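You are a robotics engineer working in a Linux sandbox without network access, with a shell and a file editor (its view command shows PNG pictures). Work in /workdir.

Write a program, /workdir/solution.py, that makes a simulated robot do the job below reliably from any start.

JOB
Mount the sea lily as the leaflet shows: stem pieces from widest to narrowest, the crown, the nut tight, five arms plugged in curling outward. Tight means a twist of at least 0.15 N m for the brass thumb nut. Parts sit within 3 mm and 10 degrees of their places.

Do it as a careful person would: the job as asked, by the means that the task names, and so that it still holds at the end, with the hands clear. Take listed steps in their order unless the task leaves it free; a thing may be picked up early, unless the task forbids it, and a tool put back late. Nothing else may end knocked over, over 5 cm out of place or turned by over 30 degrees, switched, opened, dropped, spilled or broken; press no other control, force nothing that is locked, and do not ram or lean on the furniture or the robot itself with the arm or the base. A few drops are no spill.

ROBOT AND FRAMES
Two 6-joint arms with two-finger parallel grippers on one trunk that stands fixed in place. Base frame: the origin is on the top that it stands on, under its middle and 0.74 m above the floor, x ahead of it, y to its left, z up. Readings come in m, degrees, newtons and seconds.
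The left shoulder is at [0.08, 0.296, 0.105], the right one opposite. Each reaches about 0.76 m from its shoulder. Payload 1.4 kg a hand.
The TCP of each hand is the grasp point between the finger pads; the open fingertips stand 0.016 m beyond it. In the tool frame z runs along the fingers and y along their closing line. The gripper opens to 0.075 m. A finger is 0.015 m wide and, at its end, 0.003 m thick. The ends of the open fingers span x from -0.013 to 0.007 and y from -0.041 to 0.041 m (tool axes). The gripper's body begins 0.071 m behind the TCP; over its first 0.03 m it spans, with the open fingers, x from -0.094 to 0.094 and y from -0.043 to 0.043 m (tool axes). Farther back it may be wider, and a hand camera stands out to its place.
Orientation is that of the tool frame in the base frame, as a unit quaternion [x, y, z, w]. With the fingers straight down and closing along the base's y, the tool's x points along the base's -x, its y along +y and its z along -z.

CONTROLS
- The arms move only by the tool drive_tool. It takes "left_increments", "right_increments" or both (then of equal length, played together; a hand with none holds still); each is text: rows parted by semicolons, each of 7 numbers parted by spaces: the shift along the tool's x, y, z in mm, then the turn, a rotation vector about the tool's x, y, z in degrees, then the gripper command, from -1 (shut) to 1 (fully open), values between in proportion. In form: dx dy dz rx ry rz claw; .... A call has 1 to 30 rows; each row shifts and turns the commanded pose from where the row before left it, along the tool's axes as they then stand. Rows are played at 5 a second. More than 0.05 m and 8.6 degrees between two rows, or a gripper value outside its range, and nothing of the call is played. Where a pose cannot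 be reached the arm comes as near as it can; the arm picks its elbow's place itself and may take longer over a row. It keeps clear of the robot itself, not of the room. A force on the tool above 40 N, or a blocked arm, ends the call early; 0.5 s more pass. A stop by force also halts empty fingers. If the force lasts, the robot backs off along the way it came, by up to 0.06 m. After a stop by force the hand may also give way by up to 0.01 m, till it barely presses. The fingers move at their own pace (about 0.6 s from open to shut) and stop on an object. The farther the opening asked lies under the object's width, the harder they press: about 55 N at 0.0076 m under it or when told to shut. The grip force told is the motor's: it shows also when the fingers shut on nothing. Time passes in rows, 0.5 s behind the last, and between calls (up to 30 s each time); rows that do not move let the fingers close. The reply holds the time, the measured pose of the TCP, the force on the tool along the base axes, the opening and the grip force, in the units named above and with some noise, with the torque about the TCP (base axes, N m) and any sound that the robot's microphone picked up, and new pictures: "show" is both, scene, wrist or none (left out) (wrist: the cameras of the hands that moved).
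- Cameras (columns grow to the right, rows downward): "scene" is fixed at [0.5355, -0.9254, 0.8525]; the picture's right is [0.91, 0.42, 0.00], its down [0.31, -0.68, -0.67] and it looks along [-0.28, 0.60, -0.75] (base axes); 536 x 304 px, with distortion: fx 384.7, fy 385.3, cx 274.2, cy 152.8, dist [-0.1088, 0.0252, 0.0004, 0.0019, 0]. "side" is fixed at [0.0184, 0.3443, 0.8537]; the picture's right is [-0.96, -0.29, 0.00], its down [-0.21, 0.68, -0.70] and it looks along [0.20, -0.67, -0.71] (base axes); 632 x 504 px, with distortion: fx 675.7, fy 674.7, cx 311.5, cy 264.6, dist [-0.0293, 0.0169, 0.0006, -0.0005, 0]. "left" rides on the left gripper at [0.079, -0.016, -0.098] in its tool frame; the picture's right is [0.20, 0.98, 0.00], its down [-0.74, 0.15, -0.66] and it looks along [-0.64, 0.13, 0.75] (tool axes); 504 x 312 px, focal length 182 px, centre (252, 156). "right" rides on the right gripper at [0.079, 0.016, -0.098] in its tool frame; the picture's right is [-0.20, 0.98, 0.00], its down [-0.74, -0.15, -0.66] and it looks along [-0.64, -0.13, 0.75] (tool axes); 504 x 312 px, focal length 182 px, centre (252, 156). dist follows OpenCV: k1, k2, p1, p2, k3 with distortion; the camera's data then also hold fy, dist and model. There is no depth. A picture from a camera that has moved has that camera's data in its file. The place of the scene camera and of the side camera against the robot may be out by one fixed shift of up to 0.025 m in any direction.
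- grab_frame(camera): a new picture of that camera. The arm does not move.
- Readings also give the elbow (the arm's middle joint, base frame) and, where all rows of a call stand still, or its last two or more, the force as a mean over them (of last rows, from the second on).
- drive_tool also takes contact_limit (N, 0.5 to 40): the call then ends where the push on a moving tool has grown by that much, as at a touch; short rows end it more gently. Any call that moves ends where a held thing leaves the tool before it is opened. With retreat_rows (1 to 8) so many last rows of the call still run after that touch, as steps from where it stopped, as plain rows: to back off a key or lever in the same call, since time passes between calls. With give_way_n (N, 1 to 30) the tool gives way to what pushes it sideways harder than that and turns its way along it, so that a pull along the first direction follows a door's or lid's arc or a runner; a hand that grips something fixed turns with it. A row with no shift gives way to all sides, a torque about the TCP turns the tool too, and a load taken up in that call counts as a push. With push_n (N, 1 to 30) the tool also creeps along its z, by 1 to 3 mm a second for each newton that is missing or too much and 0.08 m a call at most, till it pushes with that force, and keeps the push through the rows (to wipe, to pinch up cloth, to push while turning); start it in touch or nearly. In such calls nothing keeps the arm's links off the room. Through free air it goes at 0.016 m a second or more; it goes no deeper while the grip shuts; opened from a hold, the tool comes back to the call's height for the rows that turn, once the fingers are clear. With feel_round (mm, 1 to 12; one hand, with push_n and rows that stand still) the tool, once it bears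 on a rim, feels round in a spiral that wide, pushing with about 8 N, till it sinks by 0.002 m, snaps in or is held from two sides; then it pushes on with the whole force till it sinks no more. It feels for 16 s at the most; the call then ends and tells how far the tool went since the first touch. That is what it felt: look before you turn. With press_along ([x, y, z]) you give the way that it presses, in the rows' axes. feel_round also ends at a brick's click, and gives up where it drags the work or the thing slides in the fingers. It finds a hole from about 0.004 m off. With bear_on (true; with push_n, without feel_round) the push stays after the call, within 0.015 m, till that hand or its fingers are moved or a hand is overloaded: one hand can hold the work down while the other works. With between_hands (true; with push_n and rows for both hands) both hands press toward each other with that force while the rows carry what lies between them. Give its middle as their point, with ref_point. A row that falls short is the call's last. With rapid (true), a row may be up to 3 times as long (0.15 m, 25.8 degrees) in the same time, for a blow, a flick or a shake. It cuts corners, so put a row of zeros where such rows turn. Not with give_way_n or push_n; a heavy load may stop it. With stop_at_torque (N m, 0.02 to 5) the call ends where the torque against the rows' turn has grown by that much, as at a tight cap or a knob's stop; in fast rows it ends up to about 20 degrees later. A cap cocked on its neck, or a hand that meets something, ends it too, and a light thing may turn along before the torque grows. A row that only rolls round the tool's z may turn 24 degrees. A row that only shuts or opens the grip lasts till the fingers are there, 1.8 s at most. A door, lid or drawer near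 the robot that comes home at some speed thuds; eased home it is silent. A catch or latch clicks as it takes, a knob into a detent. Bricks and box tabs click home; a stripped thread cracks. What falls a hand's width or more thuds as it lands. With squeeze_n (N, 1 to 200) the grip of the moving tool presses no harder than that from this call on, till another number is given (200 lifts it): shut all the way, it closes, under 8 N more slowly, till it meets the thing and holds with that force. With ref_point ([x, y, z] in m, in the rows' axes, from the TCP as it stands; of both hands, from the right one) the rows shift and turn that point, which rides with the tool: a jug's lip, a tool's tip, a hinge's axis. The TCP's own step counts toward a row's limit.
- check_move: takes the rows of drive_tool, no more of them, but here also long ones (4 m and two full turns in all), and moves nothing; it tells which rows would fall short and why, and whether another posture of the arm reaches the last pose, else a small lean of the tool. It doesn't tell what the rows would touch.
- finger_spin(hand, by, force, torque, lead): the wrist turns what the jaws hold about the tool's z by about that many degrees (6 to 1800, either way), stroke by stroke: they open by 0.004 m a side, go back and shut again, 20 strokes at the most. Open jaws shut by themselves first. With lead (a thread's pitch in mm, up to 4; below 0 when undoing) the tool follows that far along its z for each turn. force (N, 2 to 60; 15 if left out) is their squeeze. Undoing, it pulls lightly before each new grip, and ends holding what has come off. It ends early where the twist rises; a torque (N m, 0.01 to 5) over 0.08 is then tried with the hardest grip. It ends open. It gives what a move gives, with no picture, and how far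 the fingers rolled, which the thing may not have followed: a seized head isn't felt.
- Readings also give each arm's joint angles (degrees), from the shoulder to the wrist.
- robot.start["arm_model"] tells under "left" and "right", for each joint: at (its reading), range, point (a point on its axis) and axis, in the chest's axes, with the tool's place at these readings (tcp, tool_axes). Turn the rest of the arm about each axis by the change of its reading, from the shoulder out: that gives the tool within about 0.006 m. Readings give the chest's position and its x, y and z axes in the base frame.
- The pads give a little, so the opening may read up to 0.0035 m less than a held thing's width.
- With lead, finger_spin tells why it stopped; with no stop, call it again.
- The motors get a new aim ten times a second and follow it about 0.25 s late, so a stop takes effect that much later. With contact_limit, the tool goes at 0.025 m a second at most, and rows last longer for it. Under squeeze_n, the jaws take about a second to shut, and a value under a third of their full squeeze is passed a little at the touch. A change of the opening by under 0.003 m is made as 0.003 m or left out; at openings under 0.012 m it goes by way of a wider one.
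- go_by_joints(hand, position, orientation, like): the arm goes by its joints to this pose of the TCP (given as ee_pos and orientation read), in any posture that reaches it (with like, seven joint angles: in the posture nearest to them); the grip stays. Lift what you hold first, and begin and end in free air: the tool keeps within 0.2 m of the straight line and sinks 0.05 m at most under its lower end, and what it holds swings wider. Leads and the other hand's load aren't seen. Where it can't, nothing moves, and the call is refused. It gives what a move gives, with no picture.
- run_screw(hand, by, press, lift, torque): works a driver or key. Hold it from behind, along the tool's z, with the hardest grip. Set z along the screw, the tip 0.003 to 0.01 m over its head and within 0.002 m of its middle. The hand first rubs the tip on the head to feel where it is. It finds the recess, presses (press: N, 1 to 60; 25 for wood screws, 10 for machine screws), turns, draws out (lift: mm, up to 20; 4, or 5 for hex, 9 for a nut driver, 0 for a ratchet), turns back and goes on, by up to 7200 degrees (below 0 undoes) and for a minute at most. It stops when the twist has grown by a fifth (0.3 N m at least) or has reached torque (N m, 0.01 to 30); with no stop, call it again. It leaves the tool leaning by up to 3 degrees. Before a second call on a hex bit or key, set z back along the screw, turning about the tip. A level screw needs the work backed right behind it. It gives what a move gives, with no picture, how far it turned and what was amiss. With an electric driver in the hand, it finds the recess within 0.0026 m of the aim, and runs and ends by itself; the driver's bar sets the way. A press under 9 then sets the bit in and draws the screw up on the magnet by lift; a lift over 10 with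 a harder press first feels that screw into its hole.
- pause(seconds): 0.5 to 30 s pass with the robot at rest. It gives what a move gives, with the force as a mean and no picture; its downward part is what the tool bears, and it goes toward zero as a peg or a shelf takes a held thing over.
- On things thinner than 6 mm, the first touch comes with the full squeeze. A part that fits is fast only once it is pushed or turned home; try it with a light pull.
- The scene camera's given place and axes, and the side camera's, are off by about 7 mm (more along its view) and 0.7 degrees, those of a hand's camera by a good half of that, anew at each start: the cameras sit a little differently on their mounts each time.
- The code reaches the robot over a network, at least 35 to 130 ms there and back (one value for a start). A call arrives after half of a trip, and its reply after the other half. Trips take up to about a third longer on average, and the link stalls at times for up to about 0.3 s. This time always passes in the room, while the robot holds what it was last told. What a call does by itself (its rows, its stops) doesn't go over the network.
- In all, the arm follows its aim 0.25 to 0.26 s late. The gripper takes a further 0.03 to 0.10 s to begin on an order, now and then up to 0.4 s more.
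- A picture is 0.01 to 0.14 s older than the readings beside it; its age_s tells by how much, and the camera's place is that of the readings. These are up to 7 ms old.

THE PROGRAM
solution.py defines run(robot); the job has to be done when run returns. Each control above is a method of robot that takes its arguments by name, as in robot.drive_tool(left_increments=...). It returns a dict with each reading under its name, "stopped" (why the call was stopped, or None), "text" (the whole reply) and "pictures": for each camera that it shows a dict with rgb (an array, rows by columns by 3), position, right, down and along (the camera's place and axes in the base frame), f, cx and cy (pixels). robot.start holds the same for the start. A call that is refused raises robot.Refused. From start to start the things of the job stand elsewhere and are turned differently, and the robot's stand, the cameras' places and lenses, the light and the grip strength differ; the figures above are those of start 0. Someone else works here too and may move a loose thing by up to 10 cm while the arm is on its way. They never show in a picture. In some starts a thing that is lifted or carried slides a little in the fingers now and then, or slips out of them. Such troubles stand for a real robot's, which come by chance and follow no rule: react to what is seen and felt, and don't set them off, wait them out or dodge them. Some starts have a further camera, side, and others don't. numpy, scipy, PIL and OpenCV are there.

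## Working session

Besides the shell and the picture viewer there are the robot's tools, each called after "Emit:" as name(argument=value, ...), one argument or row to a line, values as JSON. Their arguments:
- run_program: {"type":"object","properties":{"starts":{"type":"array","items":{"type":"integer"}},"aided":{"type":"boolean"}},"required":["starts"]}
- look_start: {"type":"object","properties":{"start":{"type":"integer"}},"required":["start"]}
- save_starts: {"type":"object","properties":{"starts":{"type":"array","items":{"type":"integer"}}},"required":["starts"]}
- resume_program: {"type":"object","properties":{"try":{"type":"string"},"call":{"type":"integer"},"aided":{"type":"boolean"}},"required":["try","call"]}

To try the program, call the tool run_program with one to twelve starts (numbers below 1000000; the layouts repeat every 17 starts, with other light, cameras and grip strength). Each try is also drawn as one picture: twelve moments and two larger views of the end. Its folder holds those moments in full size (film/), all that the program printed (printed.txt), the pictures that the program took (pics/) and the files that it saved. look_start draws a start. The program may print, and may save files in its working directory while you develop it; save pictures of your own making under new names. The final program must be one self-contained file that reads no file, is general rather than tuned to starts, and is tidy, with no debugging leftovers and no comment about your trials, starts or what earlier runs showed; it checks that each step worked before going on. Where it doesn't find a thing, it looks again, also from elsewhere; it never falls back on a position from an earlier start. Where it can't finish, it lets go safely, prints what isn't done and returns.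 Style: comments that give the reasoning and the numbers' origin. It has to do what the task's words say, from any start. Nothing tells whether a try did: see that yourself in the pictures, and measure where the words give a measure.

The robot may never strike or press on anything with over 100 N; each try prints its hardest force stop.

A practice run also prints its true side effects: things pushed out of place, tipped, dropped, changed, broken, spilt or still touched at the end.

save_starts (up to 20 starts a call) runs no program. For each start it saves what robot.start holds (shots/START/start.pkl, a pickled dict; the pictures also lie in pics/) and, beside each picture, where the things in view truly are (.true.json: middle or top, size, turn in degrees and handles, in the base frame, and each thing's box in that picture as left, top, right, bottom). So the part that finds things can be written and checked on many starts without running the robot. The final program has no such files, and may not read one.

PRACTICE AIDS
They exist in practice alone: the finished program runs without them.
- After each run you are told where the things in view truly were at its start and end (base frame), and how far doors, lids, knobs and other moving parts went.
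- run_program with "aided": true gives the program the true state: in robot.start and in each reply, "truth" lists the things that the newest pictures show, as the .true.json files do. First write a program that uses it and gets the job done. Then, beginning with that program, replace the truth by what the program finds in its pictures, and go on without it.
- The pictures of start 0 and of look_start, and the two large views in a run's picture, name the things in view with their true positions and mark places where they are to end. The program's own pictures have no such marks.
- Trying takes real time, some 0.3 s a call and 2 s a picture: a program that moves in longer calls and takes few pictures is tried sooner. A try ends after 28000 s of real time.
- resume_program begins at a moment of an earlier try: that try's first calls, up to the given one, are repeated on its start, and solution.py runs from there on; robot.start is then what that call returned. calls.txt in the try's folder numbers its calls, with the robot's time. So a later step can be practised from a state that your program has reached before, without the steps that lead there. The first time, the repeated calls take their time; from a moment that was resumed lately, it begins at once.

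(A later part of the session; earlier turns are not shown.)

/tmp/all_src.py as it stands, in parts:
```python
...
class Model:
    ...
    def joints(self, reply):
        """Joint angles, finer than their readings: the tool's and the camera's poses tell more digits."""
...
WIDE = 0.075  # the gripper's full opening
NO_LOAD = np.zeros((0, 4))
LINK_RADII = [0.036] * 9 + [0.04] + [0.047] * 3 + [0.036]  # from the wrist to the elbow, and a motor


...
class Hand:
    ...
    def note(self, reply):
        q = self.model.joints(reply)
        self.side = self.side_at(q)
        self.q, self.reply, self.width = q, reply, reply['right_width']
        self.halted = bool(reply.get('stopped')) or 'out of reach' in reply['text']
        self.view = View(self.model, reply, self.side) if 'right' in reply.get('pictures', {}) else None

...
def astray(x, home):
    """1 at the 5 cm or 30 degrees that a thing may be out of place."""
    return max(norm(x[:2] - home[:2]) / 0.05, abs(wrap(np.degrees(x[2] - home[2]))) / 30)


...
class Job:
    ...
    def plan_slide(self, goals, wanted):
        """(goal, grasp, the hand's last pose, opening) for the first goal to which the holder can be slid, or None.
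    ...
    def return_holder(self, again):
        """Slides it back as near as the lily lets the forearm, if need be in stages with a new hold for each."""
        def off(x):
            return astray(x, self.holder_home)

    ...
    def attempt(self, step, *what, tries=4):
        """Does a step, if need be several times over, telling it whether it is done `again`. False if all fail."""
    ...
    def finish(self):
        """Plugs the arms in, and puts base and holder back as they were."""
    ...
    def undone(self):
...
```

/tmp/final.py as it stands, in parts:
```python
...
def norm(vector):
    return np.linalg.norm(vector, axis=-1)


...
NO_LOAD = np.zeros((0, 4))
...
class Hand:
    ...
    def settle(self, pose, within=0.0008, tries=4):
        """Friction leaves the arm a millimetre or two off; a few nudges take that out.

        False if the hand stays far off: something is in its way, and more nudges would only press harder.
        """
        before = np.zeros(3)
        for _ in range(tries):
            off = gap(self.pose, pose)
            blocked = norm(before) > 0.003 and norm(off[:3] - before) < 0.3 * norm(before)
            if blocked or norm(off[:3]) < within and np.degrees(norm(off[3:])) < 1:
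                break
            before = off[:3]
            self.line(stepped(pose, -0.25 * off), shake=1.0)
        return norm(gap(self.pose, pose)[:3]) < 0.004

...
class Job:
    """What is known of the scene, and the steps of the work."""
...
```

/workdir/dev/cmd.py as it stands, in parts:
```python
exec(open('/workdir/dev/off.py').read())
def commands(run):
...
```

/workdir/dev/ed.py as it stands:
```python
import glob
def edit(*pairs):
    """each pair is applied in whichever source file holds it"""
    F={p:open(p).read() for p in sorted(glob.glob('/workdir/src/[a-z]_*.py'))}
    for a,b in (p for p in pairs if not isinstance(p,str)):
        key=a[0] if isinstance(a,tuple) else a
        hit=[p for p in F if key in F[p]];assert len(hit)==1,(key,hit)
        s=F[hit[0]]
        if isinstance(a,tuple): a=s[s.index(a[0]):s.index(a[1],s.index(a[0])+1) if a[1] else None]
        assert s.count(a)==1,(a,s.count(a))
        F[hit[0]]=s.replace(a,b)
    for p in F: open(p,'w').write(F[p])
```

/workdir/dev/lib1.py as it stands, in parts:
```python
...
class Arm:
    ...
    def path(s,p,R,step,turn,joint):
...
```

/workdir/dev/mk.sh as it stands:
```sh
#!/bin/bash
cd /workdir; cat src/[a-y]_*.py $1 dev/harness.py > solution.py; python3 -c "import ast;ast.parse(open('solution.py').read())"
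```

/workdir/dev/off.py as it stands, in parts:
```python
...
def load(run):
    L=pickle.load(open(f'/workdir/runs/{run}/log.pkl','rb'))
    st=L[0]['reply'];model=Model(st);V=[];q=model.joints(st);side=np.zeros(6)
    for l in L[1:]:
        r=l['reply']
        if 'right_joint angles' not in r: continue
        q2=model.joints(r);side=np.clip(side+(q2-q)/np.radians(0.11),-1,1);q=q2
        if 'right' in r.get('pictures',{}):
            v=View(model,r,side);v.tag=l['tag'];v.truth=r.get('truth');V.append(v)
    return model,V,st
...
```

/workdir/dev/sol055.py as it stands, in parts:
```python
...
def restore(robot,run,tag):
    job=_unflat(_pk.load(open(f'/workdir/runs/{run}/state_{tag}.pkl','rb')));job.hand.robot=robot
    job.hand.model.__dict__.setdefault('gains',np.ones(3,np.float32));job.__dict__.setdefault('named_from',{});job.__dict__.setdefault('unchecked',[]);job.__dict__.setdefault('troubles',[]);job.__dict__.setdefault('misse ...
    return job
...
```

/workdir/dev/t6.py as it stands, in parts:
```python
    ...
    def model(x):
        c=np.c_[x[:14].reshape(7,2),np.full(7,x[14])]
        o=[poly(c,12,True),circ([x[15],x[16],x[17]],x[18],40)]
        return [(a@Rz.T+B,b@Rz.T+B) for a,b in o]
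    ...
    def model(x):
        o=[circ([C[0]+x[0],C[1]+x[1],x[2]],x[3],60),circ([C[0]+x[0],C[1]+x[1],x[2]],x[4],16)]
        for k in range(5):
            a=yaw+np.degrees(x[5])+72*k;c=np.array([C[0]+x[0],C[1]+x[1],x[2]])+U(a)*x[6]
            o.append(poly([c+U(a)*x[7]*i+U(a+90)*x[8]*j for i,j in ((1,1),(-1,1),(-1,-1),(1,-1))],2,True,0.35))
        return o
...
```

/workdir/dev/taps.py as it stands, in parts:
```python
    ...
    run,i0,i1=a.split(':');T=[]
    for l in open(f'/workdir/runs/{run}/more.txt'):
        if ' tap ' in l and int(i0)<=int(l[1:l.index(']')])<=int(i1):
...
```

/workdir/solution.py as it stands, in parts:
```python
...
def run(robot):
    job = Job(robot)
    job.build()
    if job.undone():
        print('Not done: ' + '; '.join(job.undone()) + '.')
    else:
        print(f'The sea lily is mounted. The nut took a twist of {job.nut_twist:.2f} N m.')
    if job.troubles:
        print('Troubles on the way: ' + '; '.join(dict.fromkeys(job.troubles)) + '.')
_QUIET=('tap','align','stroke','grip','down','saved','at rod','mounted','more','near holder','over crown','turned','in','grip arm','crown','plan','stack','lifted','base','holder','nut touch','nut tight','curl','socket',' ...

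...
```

View /workdir/pics/v.png

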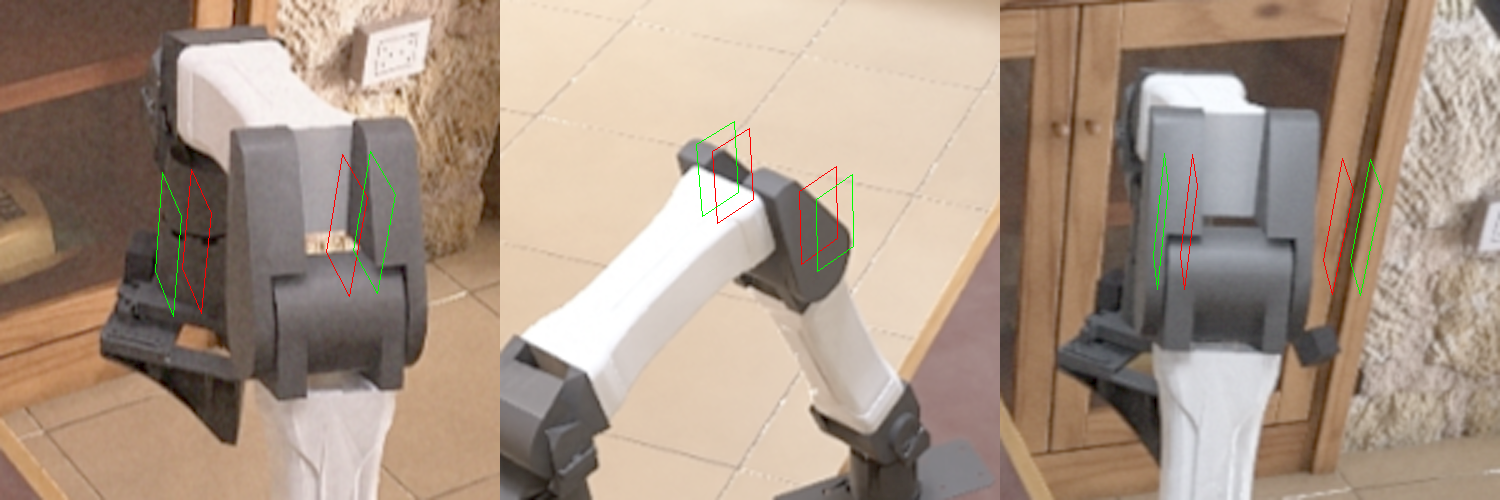

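```bash
cd /workdir && python3 - <<'E'
exec(open('/workdir/dev/ed.py').read())
edit(("""LINK_RADII = [0.036] * 9 + [0.04] + [0.047] * 3 + [0.036]  # from the wrist to the elbow, and a motor
""","""LINK_RADII = [0.036] * 9 + [0.04, 0.047, 0.058, 0.058, 0.036]  # from the wrist to the elbow's wide plates, and a motor
"""))
E
cat > /tmp/a.py <<'E'
exec(open('/workdir/dev/off.py').read())
import re,io,contextlib
from multiprocessing import Pool
def say(*a): pass
NEW=list(LINK_RADII);OLD=[0.036]*9+[0.04]+[0.047]*3+[0.036]
def one(d):
    global LINK_RADII
    run=os.path.basename(d);res=[]
    if not os.path.exists(d+'/state_arm5.pkl'): return None
    for radii in (OLD,NEW):
        LINK_RADII=radii
        try: job=restore(None,run,'arm5')
        except Exception as e: return None
        if job.holder_home is None: return None
        T=open(d+'/more.txt').read();T=T[T.rindex('saved arm5')-8:] if 'saved arm5' in T else ''
        if not T: return None
        for m in re.finditer(r'\[(\d+)\] base \[([^\]]*)\]',T):
            v=np.array(m.group(2).split(),float)/[1000,1000,57.3];job.base=job.base+v;job.crown=np.r_[job.base[:2],job.crown[2]+v[2]]
        m=re.search(r'\[(\d+)\] holder',T)
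        if not m: return None
        L=pickle.load(open(d+'/log.pkl','rb'));job.hand.q=job.hand.model.joints(L[int(m.group(1))][2]);job.hand.opening=WIDE
        job.look_at_holder=lambda:None;n=[0]
        def slide(goals,wanted=lambda g:True):
            p=job.plan_slide(goals,wanted)
            if p is None: return False
            job.holder=np.array(p[0]);n[0]+=1;return True
        job.slide_holder=slide;a0=astray(job.holder,job.holder_home)
        try: job.return_holder(False)
        except Trouble: pass
        res.append('%.2f->%.2f (%d)'%(a0,astray(job.holder,job.holder_home),n[0]))
    return run,res
for r in Pool(8).map(one,sorted(glob.glob('/workdir/runs/04[3-9]*')+glob.glob('/workdir/runs/05*'))):
    if r and (r[1][0]!=r[1][1] or float(r[1][1][6:10])>0.5): print(r)
E
time python3 /tmp/a.py
```

```text
('050_start56', ['4.51->0.64 (2)', '4.51->0.64 (2)'])
('050_start65', ['2.10->0.64 (1)', '2.10->0.64 (1)'])
('050_start73', ['3.83->0.63 (2)', '3.83->0.63 (2)'])
('055_start90', ['3.99->0.63 (2)', '3.99->0.63 (2)'])
real	1m31.488s
user	2m55.519s
sys	0m0.263s
```

```bash
cd /workdir && cat > dev/x20.py <<'E'
def run(robot):
    job=restore(robot,'055_start46','arm4');hand=job.hand;hand.note(robot.start)
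    job.finish();job.attempt(job.park);print(job.undone())
_QUIET=('tap','near holder','grip arm','lifted','base','crown','socket','curl','saved','turned')
E
dev/mk.sh dev/x20.py; grep -n "base_turns\|^def restore" -A0 dev/harness.py
```

```text
53:def restore(robot,run,tag):
```

Emit:
resume_program(
  try="055_start46",
  call=554,
)

```text
start 46: the program ran to its end; ended at 1325 s after 79 calls; force stops 0; side effects: none; picture: runs/056_start46/film.png
truly, at the start (base frame, m): sea lily base middle [0.368, -0.281, 0.088], turned -78.0 degrees; widest stem piece middle [0.214, -0.364, 0.01], turned -28.0 degrees; wide stem piece middle [0.294, -0.055, 0.01], turned -40.0 degrees; middling stem piece middle [0.105, -0.186, 0.01], turned -68.0 degrees; narrow stem piece middle [0.164, -0.289, 0.01], turned -38.0 degrees; narrowest stem piece middle [0.199, -0.151, 0.01], turned -11.0 degrees; sea lily crown middle [0.423, -0.503, 0.015], turned -55.0 degrees; feathery arm middle [0.546, -0.387, 0.056], turned 34.0 degrees; feathery arm middle [0.565, -0.416, 0.056], turned 34.0 degrees; feathery arm middle [0.584, -0.444, 0.056], turned 34.0 degrees; feathery arm middle [0.603, -0.472, 0.056], turned 34.0 degrees; feathery arm middle [0.622, -0.5, 0.056], turned 34.0 degrees; brass thumb nut middle [0.268, -0.432, 0.006], turned -118.0 degrees; arm holder middle [0.569, -0.454, 0.011], turned -56.0 degrees; sea lily leaflet middle [0.588, -0.095, 0.133], turned -43.0 degrees
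truly, at the end (base frame, m): sea lily base middle [0.372, -0.276, 0.088], turned -75.0 degrees; widest stem piece middle [0.369, -0.278, 0.046], turned 22.0 degrees; wide stem piece middle [0.369, -0.277, 0.066], turned -79.0 degrees; middling stem piece middle [0.369, -0.277, 0.086], turned -151.0 degrees; narrow stem piece middle [0.37, -0.277, 0.106], turned -74.0 degrees; narrowest stem piece middle [0.369, -0.277, 0.126], turned -72.0 degrees; sea lily crown middle [0.369, -0.277, 0.151], turned -24.0 degrees; feathery arm middle [0.404, -0.258, 0.201], turned 28.0 degrees; feathery arm middle [0.361, -0.238, 0.201], turned 102.0 degrees; feathery arm middle [0.33, -0.274, 0.201], turned 174.0 degrees; feathery arm middle [0.352, -0.313, 0.201], turned -114.0 degrees; feathery arm middle [0.398, -0.305, 0.201], turned -42.0 degrees; brass thumb nut middle [0.369, -0.277, 0.172], turned -95.0 degrees; arm holder middle [0.558, -0.469, 0.011], turned -55.0 degrees; sea lily leaflet middle [0.588, -0.095, 0.133], turned -43.0 degrees
[0 0] drag [ 0.55 -0.47 -0.99] [ 0.51 -0.49 -0.99] 0.02 50
[13 1166] dragged 0.0056
[16 1171] holder [  511.4   -490.91 -1027.35]
[38 1218] over crown 0.0056 38.08 slid -1.147
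[45 1232] in 1.141
[46 1233] JAM 0.01086
[49 1238] in 1.443
[60 1271] regrip 0 0.0056
[66 1293] holder [  510.82  -491.23 -1031.05]
[66 1293] drag [ 0.51 -0.49 -1.03] [ 0.54 -0.49 -0.99] 0.075 20
[75 1314] dragged 0.0597
[78 1322] holder [ 543.   -486.55 -981.25]
[78 1322] DONE [] 2.686 -19.81
[]
```

```bash
cd /workdir && sed -n 39,58p src/e_hand.py; python3 - <<'E'
import pickle
L=pickle.load(open('/workdir/runs/055_start46/log.pkl','rb'));r=L[622][2];print([k for k in r]);print(r['text'][-200:],r['stopped'])
E
```

```text
class Hand:
    """The right hand, driven in true coordinates."""

    def __init__(self, robot):
        self.robot, self.model = robot, Model(robot.start)
        self.arm = self.model.arm
        self.q, self.side = self.model.joints(robot.start), np.zeros(6)
        self.opening = robot.start['right_width']  # the opening last asked for
        self.load = NO_LOAD  # what it holds, as balls in the tool frame
        self.note(robot.start)

    def note(self, reply):
        q = self.model.joints(reply)
        self.side = self.side_at(q)
        self.q, self.reply, self.width = q, reply, reply['right_width']
        self.halted = bool(reply.get('stopped')) or 'out of reach' in reply['text']
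        self.view = View(self.model, reply, self.side) if 'right' in reply.get('pictures', {}) else None

    def side_at(self, q):
        return np.clip(self.side + (q - self.q) / np.radians(0.12), -1, 1)
['stopped', 'text', 'time', 'left_ee_pos', 'left_orientation', 'left_ft_force', 'left_wrist_torque', 'left_width', 'left_grasp_force', 'left_joint angles', 'left_elbow', 'right_ee_pos', 'right_orientation', 'right_ft_force', 'right_wrist_torque', 'right_width', 'right_grasp_force', 'right_joint angles', 'right_elbow', "right joints allow a turn about the tool's z of", 'the right forearm leant on something, up to 13 N', 'chest position', 'chest axes', 'pictures']
bout the tool's z of: [80.0, -160.0]
the right forearm leant on something, up to 13 N
chest position: [0.0, 0.0001, 0.105]
chest axes: [[1.0, 0.0, 0.0001], [0.0, 1.0, -0.0001], [-0.0001, 0.0001, 1.0]] None
```

```bash
cd /workdir && python3 - <<'E'
exec(open('/workdir/dev/ed.py').read())
edit(("""        self.load = NO_LOAD  # what it holds, as balls in the tool frame
""","""        self.load = NO_LOAD  # what it holds, as balls in the tool frame
        self.has_leant = False
"""),
("""        self.halted = bool(reply.get('stopped')) or 'out of reach' in reply['text']
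""","""        self.halted = bool(reply.get('stopped')) or 'out of reach' in reply['text']
        self.leans = 'leant on' in reply['text']
        self.has_leant |= self.leans
"""),
("""            blocked = norm(before) > 0.003 and norm(off[:3] - before) < 0.3 * norm(before)
""","""            blocked = self.leans or norm(before) > 0.003 and norm(off[:3] - before) < 0.3 * norm(before)
"""),
("""    if job.troubles:
        print('Troubles on the way: ' + '; '.join(dict.fromkeys(job.troubles)) + '.')
""","""    troubles = job.troubles + ['the forearm leant on something'] * job.hand.has_leant
    if troubles:
        print('Troubles on the way: ' + '; '.join(dict.fromkeys(troubles)) + '.')
"""))
E
python3 dev/final.py && cp solution.py dev/final057.py && rm -rf dev/src_057 && cp -r src dev/src_057 && python3 - <<'E'
import pickle,sys
sys.path.insert(0,'/workdir');sys.dont_write_bytecode=True
import solution
class R: start=pickle.load(open('/workdir/shots/1000/start.pkl','rb'))
j=solution.Job(R);print(j.hand.has_leant,j.undone())
E
```

```text
unused in balance_colours {'image'}
unused in survey {'again'}
unused in align_crown {'again'}
unused in return_holder {'again'}
unused in check_arms {'again'}
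unused in plug_fallen_arm {'again'}
2420 lines; 0 over 120
False ['the widest stem piece is not mounted', 'the wide stem piece is not mounted', 'the middling stem piece is not mounted', 'the narrow stem piece is not mounted', 'the narrowest stem piece is not mounted', 'the crown is not mounted', 'the nut is not mounted', '5 of the arms are not plugged in']
```

Emit:
run_program(
  starts=[96,97,98,99,100,101,102,103,104,105,106,107],
)

```text
start 96: the program ran to its end; ended at 1161 s after 480 calls; force stops 0; side effects: none; picture: runs/057_start96/film.png
truly, at the start (base frame, m): sea lily base middle [0.375, -0.267, 0.088], turned -25.0 degrees; widest stem piece middle [0.187, -0.394, 0.01], turned -16.0 degrees; wide stem piece middle [0.277, -0.136, 0.01], turned -71.0 degrees; middling stem piece middle [0.147, -0.212, 0.01], turned -78.0 degrees; narrow stem piece middle [0.261, -0.399, 0.01], turned -84.0 degrees; narrowest stem piece middle [0.232, -0.113, 0.01], turned -65.0 degrees; sea lily crown middle [0.354, -0.528, 0.015], turned -64.0 degrees; feathery arm middle [0.487, -0.387, 0.056], turned 23.0 degrees; feathery arm middle [0.501, -0.418, 0.056], turned 23.0 degrees; feathery arm middle [0.514, -0.449, 0.056], turned 23.0 degrees; feathery arm middle [0.528, -0.48, 0.056], turned 23.0 degrees; feathery arm middle [0.541, -0.512, 0.056], turned 23.0 degrees; brass thumb nut middle [0.321, -0.446, 0.006], turned -144.0 degrees; arm holder middle [0.497, -0.457, 0.011], turned -67.0 degrees
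truly, at the end (base frame, m): sea lily base middle [0.378, -0.257, 0.088], turned -21.0 degrees; widest stem piece middle [0.377, -0.26, 0.046], turned 52.0 degrees; wide stem piece middle [0.377, -0.259, 0.066], turned -102.0 degrees; middling stem piece middle [0.377, -0.26, 0.086], turned -78.0 degrees; narrow stem piece middle [0.377, -0.26, 0.106], turned -48.0 degrees; narrowest stem piece middle [0.377, -0.259, 0.126], turned -106.0 degrees; sea lily crown middle [0.377, -0.259, 0.151], turned -18.0 degrees; feathery arm middle [0.41, -0.236, 0.201], turned 36.0 degrees; feathery arm middle [0.364, -0.221, 0.201], turned 108.0 degrees; feathery arm middle [0.337, -0.259, 0.201], turned -180.0 degrees; feathery arm middle [0.365, -0.297, 0.201], turned -108.0 degrees; feathery arm middle [0.409, -0.284, 0.201], turned -36.0 degrees; brass thumb nut middle [0.377, -0.259, 0.172], turned -125.0 degrees; arm holder middle [0.496, -0.457, 0.011], turned -66.0 degrees
The sea lily is mounted. The nut took a twist of 0.32 N m.

start 97: the program ran to its end; ended at 1264 s after 595 calls; force stops 0; side effects: none; picture: runs/057_start97/film.png
truly, at the start (base frame, m): sea lily base middle [0.368, -0.281, 0.088], turned -78.0 degrees; widest stem piece middle [0.214, -0.364, 0.01], turned -28.0 degrees; wide stem piece middle [0.294, -0.055, 0.01], turned -40.0 degrees; middling stem piece middle [0.105, -0.186, 0.01], turned -68.0 degrees; narrow stem piece middle [0.164, -0.289, 0.01], turned -38.0 degrees; narrowest stem piece middle [0.199, -0.151, 0.01], turned -11.0 degrees; sea lily crown middle [0.423, -0.503, 0.015], turned -55.0 degrees; feathery arm middle [0.546, -0.387, 0.056], turned 34.0 degrees; feathery arm middle [0.565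, -0.416, 0.056], turned 34.0 degrees; feathery arm middle [0.584, -0.444, 0.056], turned 34.0 degrees; feathery arm middle [0.603, -0.472, 0.056], turned 34.0 degrees; feathery arm middle [0.622, -0.5, 0.056], turned 34.0 degrees; brass thumb nut middle [0.268, -0.432, 0.006], turned -118.0 degrees; arm holder middle [0.569, -0.454, 0.011], turned -56.0 degrees; sea lily leaflet middle [0.588, -0.095, 0.133], turned -43.0 degrees
truly, at the end (base frame, m): sea lily base middle [0.371, -0.278, 0.088], turned -76.0 degrees; widest stem piece middle [0.368, -0.279, 0.046], turned 22.0 degrees; wide stem piece middle [0.368, -0.279, 0.066], turned -86.0 degrees; middling stem piece middle [0.369, -0.279, 0.086], turned -143.0 degrees; narrow stem piece middle [0.368, -0.279, 0.106], turned -73.0 degrees; narrowest stem piece middle [0.368, -0.279, 0.126], turned -55.0 degrees; sea lily crown middle [0.368, -0.279, 0.151], turned -7.0 degrees; feathery arm middle [0.395, -0.25, 0.201], turned 47.0 degrees; feathery arm middle [0.349, -0.245, 0.201], turned 119.0 degrees; feathery arm middle [0.33, -0.288, 0.201], turned -169.0 degrees; feathery arm middle [0.363, -0.319, 0.201], turned -97.0 degrees; feathery arm middle [0.404, -0.297, 0.201], turned -25.0 degrees; brass thumb nut middle [0.368, -0.279, 0.172], turned -99.0 degrees; arm holder middle [0.551, -0.465, 0.011], turned -55.0 degrees; sea lily leaflet middle [0.588, -0.095, 0.133], turned -43.0 degrees
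The sea lily is mounted. The nut took a twist of 0.39 N m.
Troubles on the way: an arm slid in the fingers.

start 98: the program ran to its end; ended at 1307 s after 567 calls; force stops 0; side effects: none; picture: runs/057_start98/film.png
truly, at the start (base frame, m): sea lily base middle [0.328, -0.278, 0.088], turned -42.0 degrees; widest stem piece middle [0.176, -0.251, 0.01], turned -45.0 degrees; wide stem piece middle [0.17, -0.08, 0.01], turned -27.0 degrees; middling stem piece middle [0.099, -0.116, 0.01], turned -39.0 degrees; narrow stem piece middle [0.231, -0.449, 0.01], turned -7.0 degrees; narrowest stem piece middle [0.235, -0.202, 0.01], turned -52.0 degrees; sea lily crown middle [0.395, -0.523, 0.015], turned -20.0 degrees; feathery arm middle [0.462, -0.406, 0.056], turned 73.0 degrees; feathery arm middle [0.494, -0.416, 0.056], turned 73.0 degrees; feathery arm middle [0.527, -0.426, 0.056], turned 73.0 degrees; feathery arm middle [0.559, -0.436, 0.056], turned 73.0 degrees; feathery arm middle [0.592, -0.447, 0.056], turned 73.0 degrees; brass thumb nut middle [0.267, -0.406, 0.006], turned -103.0 degrees; sea lily leaflet middle [0.516, -0.032, 0.133], turned -51.0 degrees; arm holder middle [0.521, -0.444, 0.011], turned -17.0 degrees
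truly, at the end (base frame, m): sea lily base middle [0.334, -0.274, 0.088], turned -37.0 degrees; widest stem piece middle [0.333, -0.276, 0.046], turned -18.0 degrees; wide stem piece middle [0.333, -0.276, 0.066], turned -87.0 degrees; middling stem piece middle [0.332, -0.276, 0.086], turned -70.0 degrees; narrow stem piece middle [0.333, -0.276, 0.106], turned 46.0 degrees; narrowest stem piece middle [0.332, -0.276, 0.126], turned -99.0 degrees; sea lily crown middle [0.333, -0.277, 0.151], turned 31.0 degrees; feathery arm middle [0.371, -0.268, 0.201], turned 11.0 degrees; feathery arm middle [0.336, -0.237, 0.201], turned 85.0 degrees; feathery arm middle [0.296, -0.262, 0.201], turned 157.0 degrees; feathery arm middle [0.307, -0.307, 0.201], turned -131.0 degrees; feathery arm middle [0.354, -0.311, 0.201], turned -59.0 degrees; brass thumb nut middle [0.333, -0.276, 0.172], turned -92.0 degrees; arm holder middle [0.518, -0.444, 0.011], turned -18.0 degrees; sea lily leaflet middle [0.516, -0.032, 0.133], turned -51.0 degrees
The sea lily is mounted. The nut took a twist of 0.31 N m.

start 99: the program ran to its end; ended at 1359 s after 592 calls; force stops 0; side effects: none; picture: runs/057_start99/film.png
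truly, at the start (base frame, m): sea lily base middle [0.421, -0.342, 0.088], turned -31.0 degrees; widest stem piece middle [0.227, -0.468, 0.01], turned -45.0 degrees; wide stem piece middle [0.324, -0.246, 0.01], turned -55.0 degrees; middling stem piece middle [0.202, -0.137, 0.01], turned -71.0 degrees; narrow stem piece middle [0.197, -0.361, 0.01], turned -21.0 degrees; narrowest stem piece middle [0.311, -0.392, 0.01], turned -59.0 degrees; sea lily crown middle [0.401, -0.531, 0.015], turned -83.0 degrees; feathery arm middle [0.526, -0.439, 0.056], turned 77.0 degrees; feathery arm middle [0.559, -0.447, 0.056], turned 77.0 degrees; feathery arm middle [0.593, -0.455, 0.056], turned 77.0 degrees; feathery arm middle [0.626, -0.463, 0.056], turned 77.0 degrees; feathery arm middle [0.659, -0.47, 0.056], turned 77.0 degrees; brass thumb nut middle [0.309, -0.458, 0.006], turned -145.0 degrees; clamp thumb nut middle [-0.113, 0.17, 0.007], turned -135.0 degrees; arm holder middle [0.588, -0.473, 0.011], turned -13.0 degrees
truly, at the end (base frame, m): sea lily base middle [0.424, -0.339, 0.088], turned -26.0 degrees; widest stem piece middle [0.424, -0.342, 0.046], turned 1.0 degrees; wide stem piece middle [0.423, -0.342, 0.066], turned -70.0 degrees; middling stem piece middle [0.424, -0.342, 0.086], turned -125.0 degrees; narrow stem piece middle [0.423, -0.342, 0.106], turned 39.0 degrees; narrowest stem piece middle [0.423, -0.342, 0.126], turned -42.0 degrees; sea lily crown middle [0.423, -0.342, 0.151], turned -25.0 degrees; feathery arm middle [0.458, -0.323, 0.201], turned 29.0 degrees; feathery arm middle [0.415, -0.304, 0.201], turned 101.0 degrees; feathery arm middle [0.384, -0.337, 0.201], turned 173.0 degrees; feathery arm middle [0.406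, -0.378, 0.201], turned -115.0 degrees; feathery arm middle [0.451, -0.371, 0.201], turned -43.0 degrees; brass thumb nut middle [0.423, -0.342, 0.172], turned -133.0 degrees; arm holder middle [0.555, -0.495, 0.011], turned 5.0 degrees; clamp thumb nut middle [-0.113, 0.17, 0.007], turned -135.0 degrees
The sea lily is mounted. The nut took a twist of 0.37 N m.
Troubles on the way: an arm slid in the fingers.

start 100: the program ran to its end; ended at 1208 s after 521 calls; force stops 0; side effects: none; picture: runs/057_start100/film.png
truly, at the start (base frame, m): sea lily base middle [0.365, -0.308, 0.088], turned -40.0 degrees; widest stem piece middle [0.197, -0.268, 0.01], turned -17.0 degrees; wide stem piece middle [0.124, -0.157, 0.01], turned -27.0 degrees; middling stem piece middle [0.185, -0.115, 0.01], turned -80.0 degrees; narrow stem piece middle [0.216, -0.433, 0.01], turned -83.0 degrees; narrowest stem piece middle [0.243, -0.182, 0.01], turned -11.0 degrees; sea lily crown middle [0.404, -0.57, 0.015], turned -26.0 degrees; feathery arm middle [0.574, -0.447, 0.056], turned 9.0 degrees; feathery arm middle [0.58, -0.481, 0.056], turned 9.0 degrees; feathery arm middle [0.585, -0.514, 0.056], turned 9.0 degrees; feathery arm middle [0.591, -0.548, 0.056], turned 9.0 degrees; feathery arm middle [0.596, -0.581, 0.056], turned 9.0 degrees; brass thumb nut middle [0.289, -0.48, 0.006], turned -98.0 degrees; sea lily leaflet middle [0.486, -0.044, 0.133], turned -58.0 degrees; arm holder middle [0.567, -0.517, 0.011], turned -81.0 degrees
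truly, at the end (base frame, m): sea lily base middle [0.37, -0.307, 0.088], turned -36.0 degrees; widest stem piece middle [0.369, -0.309, 0.046], turned 19.0 degrees; wide stem piece middle [0.369, -0.309, 0.066], turned -47.0 degrees; middling stem piece middle [0.369, -0.309, 0.086], turned -135.0 degrees; narrow stem piece middle [0.368, -0.309, 0.106], turned -35.0 degrees; narrowest stem piece middle [0.369, -0.309, 0.126], turned -42.0 degrees; sea lily crown middle [0.369, -0.309, 0.151], turned 32.0 degrees; feathery arm middle [0.407, -0.299, 0.201], turned 13.0 degrees; feathery arm middle [0.371, -0.269, 0.201], turned 86.0 degrees; feathery arm middle [0.331, -0.295, 0.201], turned 158.0 degrees; feathery arm middle [0.343, -0.339, 0.201], turned -130.0 degrees; feathery arm middle [0.39, -0.342, 0.201], turned -58.0 degrees; brass thumb nut middle [0.369, -0.309, 0.172], turned -82.0 degrees; sea lily leaflet middle [0.486, -0.044, 0.133], turned -58.0 degrees; arm holder middle [0.565, -0.515, 0.011], turned -81.0 degrees
The sea lily is mounted. The nut took a twist of 0.30 N m.
Troubles on the way: an arm slid in the fingers.

start 101: the program ran to its end; ended at 1309 s after 681 calls; force stops 0; side effects: none; picture: runs/057_start101/film.png
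truly, at the start (base frame, m): sea lily base middle [0.338, -0.31, 0.088], turned -39.0 degrees; widest stem piece middle [0.133, -0.359, 0.01], turned -73.0 degrees; wide stem piece middle [0.147, -0.102, 0.01], turned -48.0 degrees; middling stem piece middle [0.234, -0.23, 0.01], turned -38.0 degrees; narrow stem piece middle [0.166, -0.418, 0.01], turned -20.0 degrees; narrowest stem piece middle [0.245, -0.182, 0.01], turned -19.0 degrees; sea lily crown middle [0.372, -0.511, 0.015], turned -29.0 degrees; feathery arm middle [0.467, -0.41, 0.056], turned 42.0 degrees; feathery arm middle [0.489, -0.435, 0.056], turned 42.0 degrees; feathery arm middle [0.512, -0.46, 0.056], turned 42.0 degrees; feathery arm middle [0.535, -0.485, 0.056], turned 42.0 degrees; feathery arm middle [0.558, -0.511, 0.056], turned 42.0 degrees; brass thumb nut middle [0.258, -0.377, 0.006], turned -134.0 degrees; sea lily leaflet middle [0.483, -0.043, 0.133], turned -47.0 degrees; arm holder middle [0.499, -0.473, 0.011], turned -48.0 degrees
truly, at the end (base frame, m): sea lily base middle [0.343, -0.308, 0.088], turned -32.0 degrees; widest stem piece middle [0.341, -0.311, 0.046], turned -16.0 degrees; wide stem piece middle [0.342, -0.311, 0.066], turned -115.0 degrees; middling stem piece middle [0.342, -0.311, 0.086], turned -37.0 degrees; narrow stem piece middle [0.341, -0.311, 0.106], turned 55.0 degrees; narrowest stem piece middle [0.341, -0.311, 0.126], turned -38.0 degrees; sea lily crown middle [0.342, -0.311, 0.151], turned 36.0 degrees; feathery arm middle [0.379, -0.299, 0.201], turned 17.0 degrees; feathery arm middle [0.341, -0.271, 0.201], turned 90.0 degrees; feathery arm middle [0.304, -0.299, 0.201], turned 162.0 degrees; feathery arm middle [0.318, -0.343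, 0.201], turned -126.0 degrees; feathery arm middle [0.364, -0.344, 0.201], turned -54.0 degrees; brass thumb nut middle [0.342, -0.311, 0.172], turned -121.0 degrees; arm holder middle [0.497, -0.473, 0.011], turned -48.0 degrees; sea lily leaflet middle [0.483, -0.043, 0.133], turned -47.0 degrees
The sea lily is mounted. The nut took a twist of 0.34 N m.

start 102: the program ran to its end; ended at 1330 s after 598 calls; force stops 0; side effects: none; picture: runs/057_start102/film.png
truly, at the start (base frame, m): sea lily base middle [0.33, -0.26, 0.088], turned -54.0 degrees; widest stem piece middle [0.163, -0.26, 0.01], turned -56.0 degrees; wide stem piece middle [0.236, -0.085, 0.01], turned -50.0 degrees; middling stem piece middle [0.102, -0.186, 0.01], turned -78.0 degrees; narrow stem piece middle [0.153, -0.389, 0.01], turned -59.0 degrees; narrowest stem piece middle [0.283, -0.115, 0.01], turned -17.0 degrees; sea lily crown middle [0.317, -0.536, 0.015], turned -9.0 degrees; feathery arm middle [0.468, -0.415, 0.056], turned 67.0 degrees; feathery arm middle [0.5, -0.428, 0.056], turned 67.0 degrees; feathery arm middle [0.531, -0.442, 0.056], turned 67.0 degrees; feathery arm middle [0.562, -0.455, 0.056], turned 67.0 degrees; feathery arm middle [0.594, -0.468, 0.056], turned 67.0 degrees; brass thumb nut middle [0.239, -0.422, 0.006], turned -122.0 degrees; arm holder middle [0.524, -0.459, 0.011], turned -23.0 degrees
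truly, at the end (base frame, m): sea lily base middle [0.335, -0.256, 0.088], turned -50.0 degrees; widest stem piece middle [0.333, -0.259, 0.046], turned -38.0 degrees; wide stem piece middle [0.333, -0.259, 0.066], turned -90.0 degrees; middling stem piece middle [0.332, -0.259, 0.086], turned -126.0 degrees; narrow stem piece middle [0.332, -0.259, 0.106], turned 37.0 degrees; narrowest stem piece middle [0.332, -0.259, 0.126], turned -47.0 degrees; sea lily crown middle [0.332, -0.259, 0.151], turned 19.0 degrees; feathery arm middle [0.372, -0.259, 0.201], turned 1.0 degrees; feathery arm middle [0.343, -0.221, 0.201], turned 73.0 degrees; feathery arm middle [0.299, -0.237, 0.201], turned 145.0 degrees; feathery arm middle [0.301, -0.283, 0.201], turned -143.0 degrees; feathery arm middle [0.344, -0.297, 0.201], turned -71.0 degrees; brass thumb nut middle [0.333, -0.259, 0.172], turned -89.0 degrees; arm holder middle [0.522, -0.46, 0.011], turned -24.0 degrees
The sea lily is mounted. The nut took a twist of 0.30 N m.

start 103: the program ran to its end; ended at 1297 s after 558 calls; force stops 0; side effects: none; picture: runs/057_start103/film.png
truly, at the start (base frame, m): sea lily base middle [0.358, -0.306, 0.088], turned -45.0 degrees; widest stem piece middle [0.246, -0.226, 0.01], turned -60.0 degrees; wide stem piece middle [0.213, -0.091, 0.01], turned -57.0 degrees; middling stem piece middle [0.137, -0.18, 0.01], turned -26.0 degrees; narrow stem piece middle [0.184, -0.149, 0.01], turned -31.0 degrees; narrowest stem piece middle [0.331, -0.144, 0.01], turned -51.0 degrees; sea lily crown middle [0.357, -0.532, 0.015], turned -53.0 degrees; feathery arm middle [0.466, -0.42, 0.056], turned 53.0 degrees; feathery arm middle [0.493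, -0.44, 0.056], turned 53.0 degrees; feathery arm middle [0.52, -0.46, 0.056], turned 53.0 degrees; feathery arm middle [0.547, -0.48, 0.056], turned 53.0 degrees; feathery arm middle [0.575, -0.501, 0.056], turned 53.0 degrees; brass thumb nut middle [0.304, -0.422, 0.006], turned -101.0 degrees; sea lily leaflet middle [0.49, -0.017, 0.133], turned -41.0 degrees; arm holder middle [0.509, -0.475, 0.011], turned -37.0 degrees
truly, at the end (base frame, m): sea lily base middle [0.362, -0.303, 0.088], turned -39.0 degrees; widest stem piece middle [0.36, -0.305, 0.046], turned -80.0 degrees; wide stem piece middle [0.36, -0.306, 0.066], turned -110.0 degrees; middling stem piece middle [0.36, -0.305, 0.086], turned -46.0 degrees; narrow stem piece middle [0.36, -0.306, 0.106], turned -84.0 degrees; narrowest stem piece middle [0.36, -0.306, 0.126], turned -87.0 degrees; sea lily crown middle [0.36, -0.305, 0.151], turned -41.0 degrees; feathery arm middle [0.399, -0.296, 0.201], turned 12.0 degrees; feathery arm middle [0.363, -0.266, 0.201], turned 85.0 degrees; feathery arm middle [0.323, -0.29, 0.201], turned 157.0 degrees; feathery arm middle [0.334, -0.335, 0.201], turned -131.0 degrees; feathery arm middle [0.38, -0.339, 0.201], turned -59.0 degrees; brass thumb nut middle [0.36, -0.305, 0.172], turned -94.0 degrees; arm holder middle [0.506, -0.477, 0.011], turned -36.0 degrees; sea lily leaflet middle [0.49, -0.017, 0.133], turned -41.0 degrees
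The sea lily is mounted. The nut took a twist of 0.28 N m.

start 104: the program ran to its end; ended at 1214 s after 556 calls; force stops 0; side effects: none; picture: runs/057_start104/film.png
truly, at the start (base frame, m): sea lily base middle [0.361, -0.298, 0.088], turned -53.0 degrees; widest stem piece middle [0.223, -0.361, 0.01], turned -82.0 degrees; wide stem piece middle [0.142, -0.254, 0.01], turned -49.0 degrees; middling stem piece middle [0.096, -0.181, 0.01], turned -8.0 degrees; narrow stem piece middle [0.157, -0.388, 0.01], turned -23.0 degrees; narrowest stem piece middle [0.244, -0.124, 0.01], turned -9.0 degrees; sea lily crown middle [0.361, -0.538, 0.015], turned -37.0 degrees; feathery arm middle [0.438, -0.417, 0.056], turned 47.0 degrees; feathery arm middle [0.463, -0.44, 0.056], turned 47.0 degrees; feathery arm middle [0.487, -0.463, 0.056], turned 47.0 degrees; feathery arm middle [0.512, -0.487, 0.056], turned 47.0 degrees; feathery arm middle [0.537, -0.51, 0.056], turned 47.0 degrees; brass thumb nut middle [0.273, -0.452, 0.006], turned -162.0 degrees; arm holder middle [0.475, -0.477, 0.011], turned -43.0 degrees
truly, at the end (base frame, m): sea lily base middle [0.365, -0.297, 0.088], turned -48.0 degrees; widest stem piece middle [0.363, -0.299, 0.046], turned -47.0 degrees; wide stem piece middle [0.363, -0.3, 0.066], turned -69.0 degrees; middling stem piece middle [0.363, -0.299, 0.086], turned -38.0 degrees; narrow stem piece middle [0.363, -0.3, 0.106], turned 66.0 degrees; narrowest stem piece middle [0.363, -0.3, 0.126], turned -51.0 degrees; sea lily crown middle [0.363, -0.3, 0.151], turned 21.0 degrees; feathery arm middle [0.403, -0.298, 0.201], turned 3.0 degrees; feathery arm middle [0.374, -0.261, 0.201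], turned 75.0 degrees; feathery arm middle [0.33, -0.278, 0.201], turned 147.0 degrees; feathery arm middle [0.333, -0.325, 0.201], turned -141.0 degrees; feathery arm middle [0.378, -0.337, 0.201], turned -69.0 degrees; brass thumb nut middle [0.363, -0.299, 0.172], turned -154.0 degrees; arm holder middle [0.477, -0.479, 0.011], turned -43.0 degrees
The sea lily is mounted. The nut took a twist of 0.38 N m.

start 105: the program ran to its end; ended at 1354 s after 592 calls; force stops 0; side effects: none; picture: runs/057_start105/film.png
truly, at the start (base frame, m): sea lily base middle [0.368, -0.284, 0.088], turned -60.0 degrees; widest stem piece middle [0.199, -0.253, 0.01], turned -48.0 degrees; wide stem piece middle [0.266, -0.081, 0.01], turned -29.0 degrees; middling stem piece middle [0.118, -0.127, 0.01], turned -41.0 degrees; narrow stem piece middle [0.211, -0.32, 0.01], turned -9.0 degrees; narrowest stem piece middle [0.244, -0.147, 0.01], turned -44.0 degrees; sea lily crown middle [0.34, -0.496, 0.015], turned -49.0 degrees; feathery arm middle [0.508, -0.415, 0.056], turned 54.0 degrees; feathery arm middle [0.535, -0.435, 0.056], turned 54.0 degrees; feathery arm middle [0.563, -0.456, 0.056], turned 54.0 degrees; feathery arm middle [0.59, -0.476, 0.056], turned 54.0 degrees; feathery arm middle [0.617, -0.496, 0.056], turned 54.0 degrees; brass thumb nut middle [0.261, -0.358, 0.006], turned -150.0 degrees; sea lily leaflet middle [0.511, -0.045, 0.133], turned -40.0 degrees; arm holder middle [0.552, -0.47, 0.011], turned -36.0 degrees
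truly, at the end (base frame, m): sea lily base middle [0.372, -0.283, 0.088], turned -53.0 degrees; widest stem piece middle [0.37, -0.285, 0.046], turned -32.0 degrees; wide stem piece middle [0.37, -0.285, 0.066], turned -68.0 degrees; middling stem piece middle [0.37, -0.285, 0.086], turned -83.0 degrees; narrow stem piece middle [0.37, -0.285, 0.106], turned 27.0 degrees; narrowest stem piece middle [0.369, -0.285, 0.126], turned -73.0 degrees; sea lily crown middle [0.37, -0.285, 0.151], turned 17.0 degrees; feathery arm middle [0.41, -0.286, 0.201], turned -1.0 degrees; feathery arm middle [0.383, -0.247, 0.201], turned 71.0 degrees; feathery arm middle [0.338, -0.261, 0.201], turned 143.0 degrees; feathery arm middle [0.337, -0.307, 0.201], turned -145.0 degrees; feathery arm middle [0.38, -0.323, 0.201], turned -73.0 degrees; brass thumb nut middle [0.37, -0.285, 0.172], turned -149.0 degrees; sea lily leaflet middle [0.511, -0.045, 0.133], turned -40.0 degrees; arm holder middle [0.55, -0.47, 0.011], turned -36.0 degrees
The sea lily is mounted. The nut took a twist of 0.30 N m.

start 106: the program ran to its end; ended at 1396 s after 634 calls; force stops 0; side effects: none; picture: runs/057_start106/film.png
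truly, at the start (base frame, m): sea lily base middle [0.338, -0.247, 0.088], turned -32.0 degrees; widest stem piece middle [0.155, -0.276, 0.01], turned -26.0 degrees; wide stem piece middle [0.227, -0.093, 0.01], turned -29.0 degrees; middling stem piece middle [0.076, -0.125, 0.01], turned -29.0 degrees; narrow stem piece middle [0.24, -0.375, 0.01], turned -26.0 degrees; narrowest stem piece middle [0.176, -0.161, 0.01], turned -37.0 degrees; sea lily crown middle [0.301, -0.523, 0.015], turned -45.0 degrees; feathery arm middle [0.506, -0.383, 0.056], turned 15.0 degrees; feathery arm middle [0.515, -0.415, 0.056], turned 15.0 degrees; feathery arm middle [0.524, -0.448, 0.056], turned 15.0 degrees; feathery arm middle [0.532, -0.481, 0.056], turned 15.0 degrees; feathery arm middle [0.541, -0.514, 0.056], turned 15.0 degrees; brass thumb nut middle [0.194, -0.425, 0.006], turned -130.0 degrees; arm holder middle [0.506, -0.453, 0.011], turned -75.0 degrees; sea lily leaflet middle [0.502, -0.124, 0.133], turned -45.0 degrees
truly, at the end (base frame, m): sea lily base middle [0.345, -0.243, 0.088], turned -24.0 degrees; widest stem piece middle [0.343, -0.245, 0.046], turned 64.0 degrees; wide stem piece middle [0.343, -0.246, 0.066], turned -61.0 degrees; middling stem piece middle [0.344, -0.245, 0.086], turned -77.0 degrees; narrow stem piece middle [0.344, -0.246, 0.106], turned 15.0 degrees; narrowest stem piece middle [0.344, -0.246, 0.126], turned -50.0 degrees; sea lily crown middle [0.344, -0.246, 0.151], turned 44.0 degrees; feathery arm middle [0.38, -0.229, 0.201], turned 26.0 degrees; feathery arm middle [0.338, -0.206, 0.201], turned 98.0 degrees; feathery arm middle [0.305, -0.24, 0.201], turned 170.0 degrees; feathery arm middle [0.326, -0.281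, 0.201], turned -118.0 degrees; feathery arm middle [0.371, -0.275, 0.201], turned -46.0 degrees; brass thumb nut middle [0.344, -0.245, 0.172], turned -66.0 degrees; arm holder middle [0.503, -0.455, 0.011], turned -75.0 degrees; sea lily leaflet middle [0.502, -0.124, 0.133], turned -45.0 degrees
The sea lily is mounted. The nut took a twist of 0.35 N m.

start 107: the program ran to its end; ended at 1388 s after 635 calls; force stops 0; side effects: none; picture: runs/057_start107/film.png
truly, at the start (base frame, m): sea lily base middle [0.382, -0.355, 0.088], turned -72.0 degrees; widest stem piece middle [0.161, -0.348, 0.01], turned -59.0 degrees; wide stem piece middle [0.333, -0.191, 0.01], turned -69.0 degrees; middling stem piece middle [0.18, -0.156, 0.01], turned -27.0 degrees; narrow stem piece middle [0.268, -0.468, 0.01], turned -43.0 degrees; narrowest stem piece middle [0.215, -0.282, 0.01], turned -56.0 degrees; sea lily crown middle [0.463, -0.537, 0.015], turned -73.0 degrees; feathery arm middle [0.591, -0.446, 0.056], turned 75.0 degrees; feathery arm middle [0.624, -0.455, 0.056], turned 75.0 degrees; feathery arm middle [0.657, -0.464, 0.056], turned 75.0 degrees; feathery arm middle [0.69, -0.472, 0.056], turned 75.0 degrees; feathery arm middle [0.723, -0.481, 0.056], turned 75.0 degrees; brass thumb nut middle [0.308, -0.514, 0.006], turned -106.0 degrees
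truly, at the end (base frame, m): sea lily base middle [0.385, -0.357, 0.088], turned -68.0 degrees; widest stem piece middle [0.383, -0.358, 0.046], turned -30.0 degrees; wide stem piece middle [0.383, -0.359, 0.066], turned -95.0 degrees; middling stem piece middle [0.382, -0.359, 0.086], turned -63.0 degrees; narrow stem piece middle [0.383, -0.358, 0.106], turned -10.0 degrees; narrowest stem piece middle [0.383, -0.359, 0.126], turned -30.0 degrees; sea lily crown middle [0.382, -0.359, 0.151], turned -69.0 degrees; feathery arm middle [0.421, -0.37, 0.201], turned -15.0 degrees; feathery arm middle [0.404, -0.325, 0.201], turned 57.0 degrees; feathery arm middle [0.358, -0.328, 0.201], turned 129.0 degrees; feathery arm middle [0.345, -0.373, 0.201], turned -159.0 degrees; feathery arm middle [0.384, -0.399, 0.201], turned -87.0 degrees; brass thumb nut middle [0.383, -0.359, 0.172], turned -102.0 degrees; arm holder middle [0.623, -0.498, 0.011], turned 4.0 degrees
The sea lily is mounted. The nut took a twist of 0.29 N m.
```

```bash
cd /workdir && nproc && cat > dev/ret.py <<'E'
exec(open('/workdir/dev/off.py').read())
import re
from multiprocessing import Pool
def say(*a): pass
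NEW=list(LINK_RADII);OLD=[0.036]*9+[0.04]+[0.047]*3+[0.036]
def one(a):
    global LINK_RADII
    run,turn,dy,which=a;d='/workdir/runs/'+run
    LINK_RADII=(OLD,NEW)[which]
    job=restore(None,run,'arm5')
    T=open(d+'/more.txt').read();T=T[T.rindex('saved arm5')-8:]
    job.base=job.base_home+[0,dy,np.radians(5)];job.crown=np.r_[job.base[:2],job.base[2]+np.radians(turn-90)]
    m=re.search(r'\[(\d+)\] holder',T)
    L=pickle.load(open(d+'/log.pkl','rb'));job.hand.q=job.hand.model.joints(L[int(m.group(1))][2]);job.hand.opening=WIDE
    job.look_at_holder=lambda:None;n=[0]
    def slide(goals,wanted=lambda g:True):
        p=job.plan_slide(goals,wanted)
        if p is None: return False
        job.holder=np.array(p[0]);n[0]+=1;return True
    job.slide_holder=slide
    try: job.return_holder(False)
    except Trouble: pass
    return '%.2f(%d)'%(astray(job.holder,job.holder_home),n[0])
P=Pool(os.cpu_count())
for run in sys.argv[2:]:
    for which in map(int,sys.argv[1]):
        for dy in (0.004,-0.005):
            print(run,'ON'[which],dy,*P.map(one,[(run,t,dy,which) for t in (0,-20,20,36)]),flush=True)
E
time timeout 570 python3 dev/ret.py 10 050_start65 055_start90
```

```text
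2
050_start65 N 0.004 0.82(1) 0.64(1) 0.63(1) 0.40(1)
050_start65 N -0.005 0.40(2) 0.40(2) 0.82(1) 0.40(2)
050_start65 O 0.004 0.82(1) 0.64(1) 0.63(1) 0.40(1)
050_start65 O -0.005 0.40(2) 0.40(2) 0.82(1) 0.82(1)
055_start90 N 0.004 0.63(2) 0.63(2) 0.63(2) 0.64(2)
055_start90 N -0.005 0.64(2) 0.64(2) 0.64(2) 0.80(2)
055_start90 O 0.004 0.63(2) 0.63(2) 0.63(2) 0.64(2)
055_start90 O -0.005 0.64(2) 0.64(2) 0.64(2) 0.80(2)
real	3m46.759s
user	7m4.693s
sys	0m0.173s
```

```bash
cd /workdir && cmp solution.py runs/057_start107/solution.py && echo "same file as tested" && grep -n -E "^(import|from) |print\(" solution.py && ! grep -n -i -E "truth|pickle|open\(|\bsay\(|\bsave\(|trial|debug" solution.py && echo clean
```

```text
same file as tested
15:from collections import namedtuple
16:from contextlib import suppress
17:from functools import lru_cache
18:from itertools import chain, islice, product
20:import cv2
21:import numpy as np
22:from scipy.linalg import block_diag
23:from scipy.ndimage import gaussian_filter1d, maximum_filter1d
24:from scipy.spatial.transform import Rotation
2414:        print('Not done: ' + '; '.join(job.undone()) + '.')
2416:        print(f'The sea lily is mounted. The nut took a twist of {job.nut_twist:.2f} N m.')
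2419:        print('Troubles on the way: ' + '; '.join(dict.fromkeys(troubles)) + '.')
clean
```

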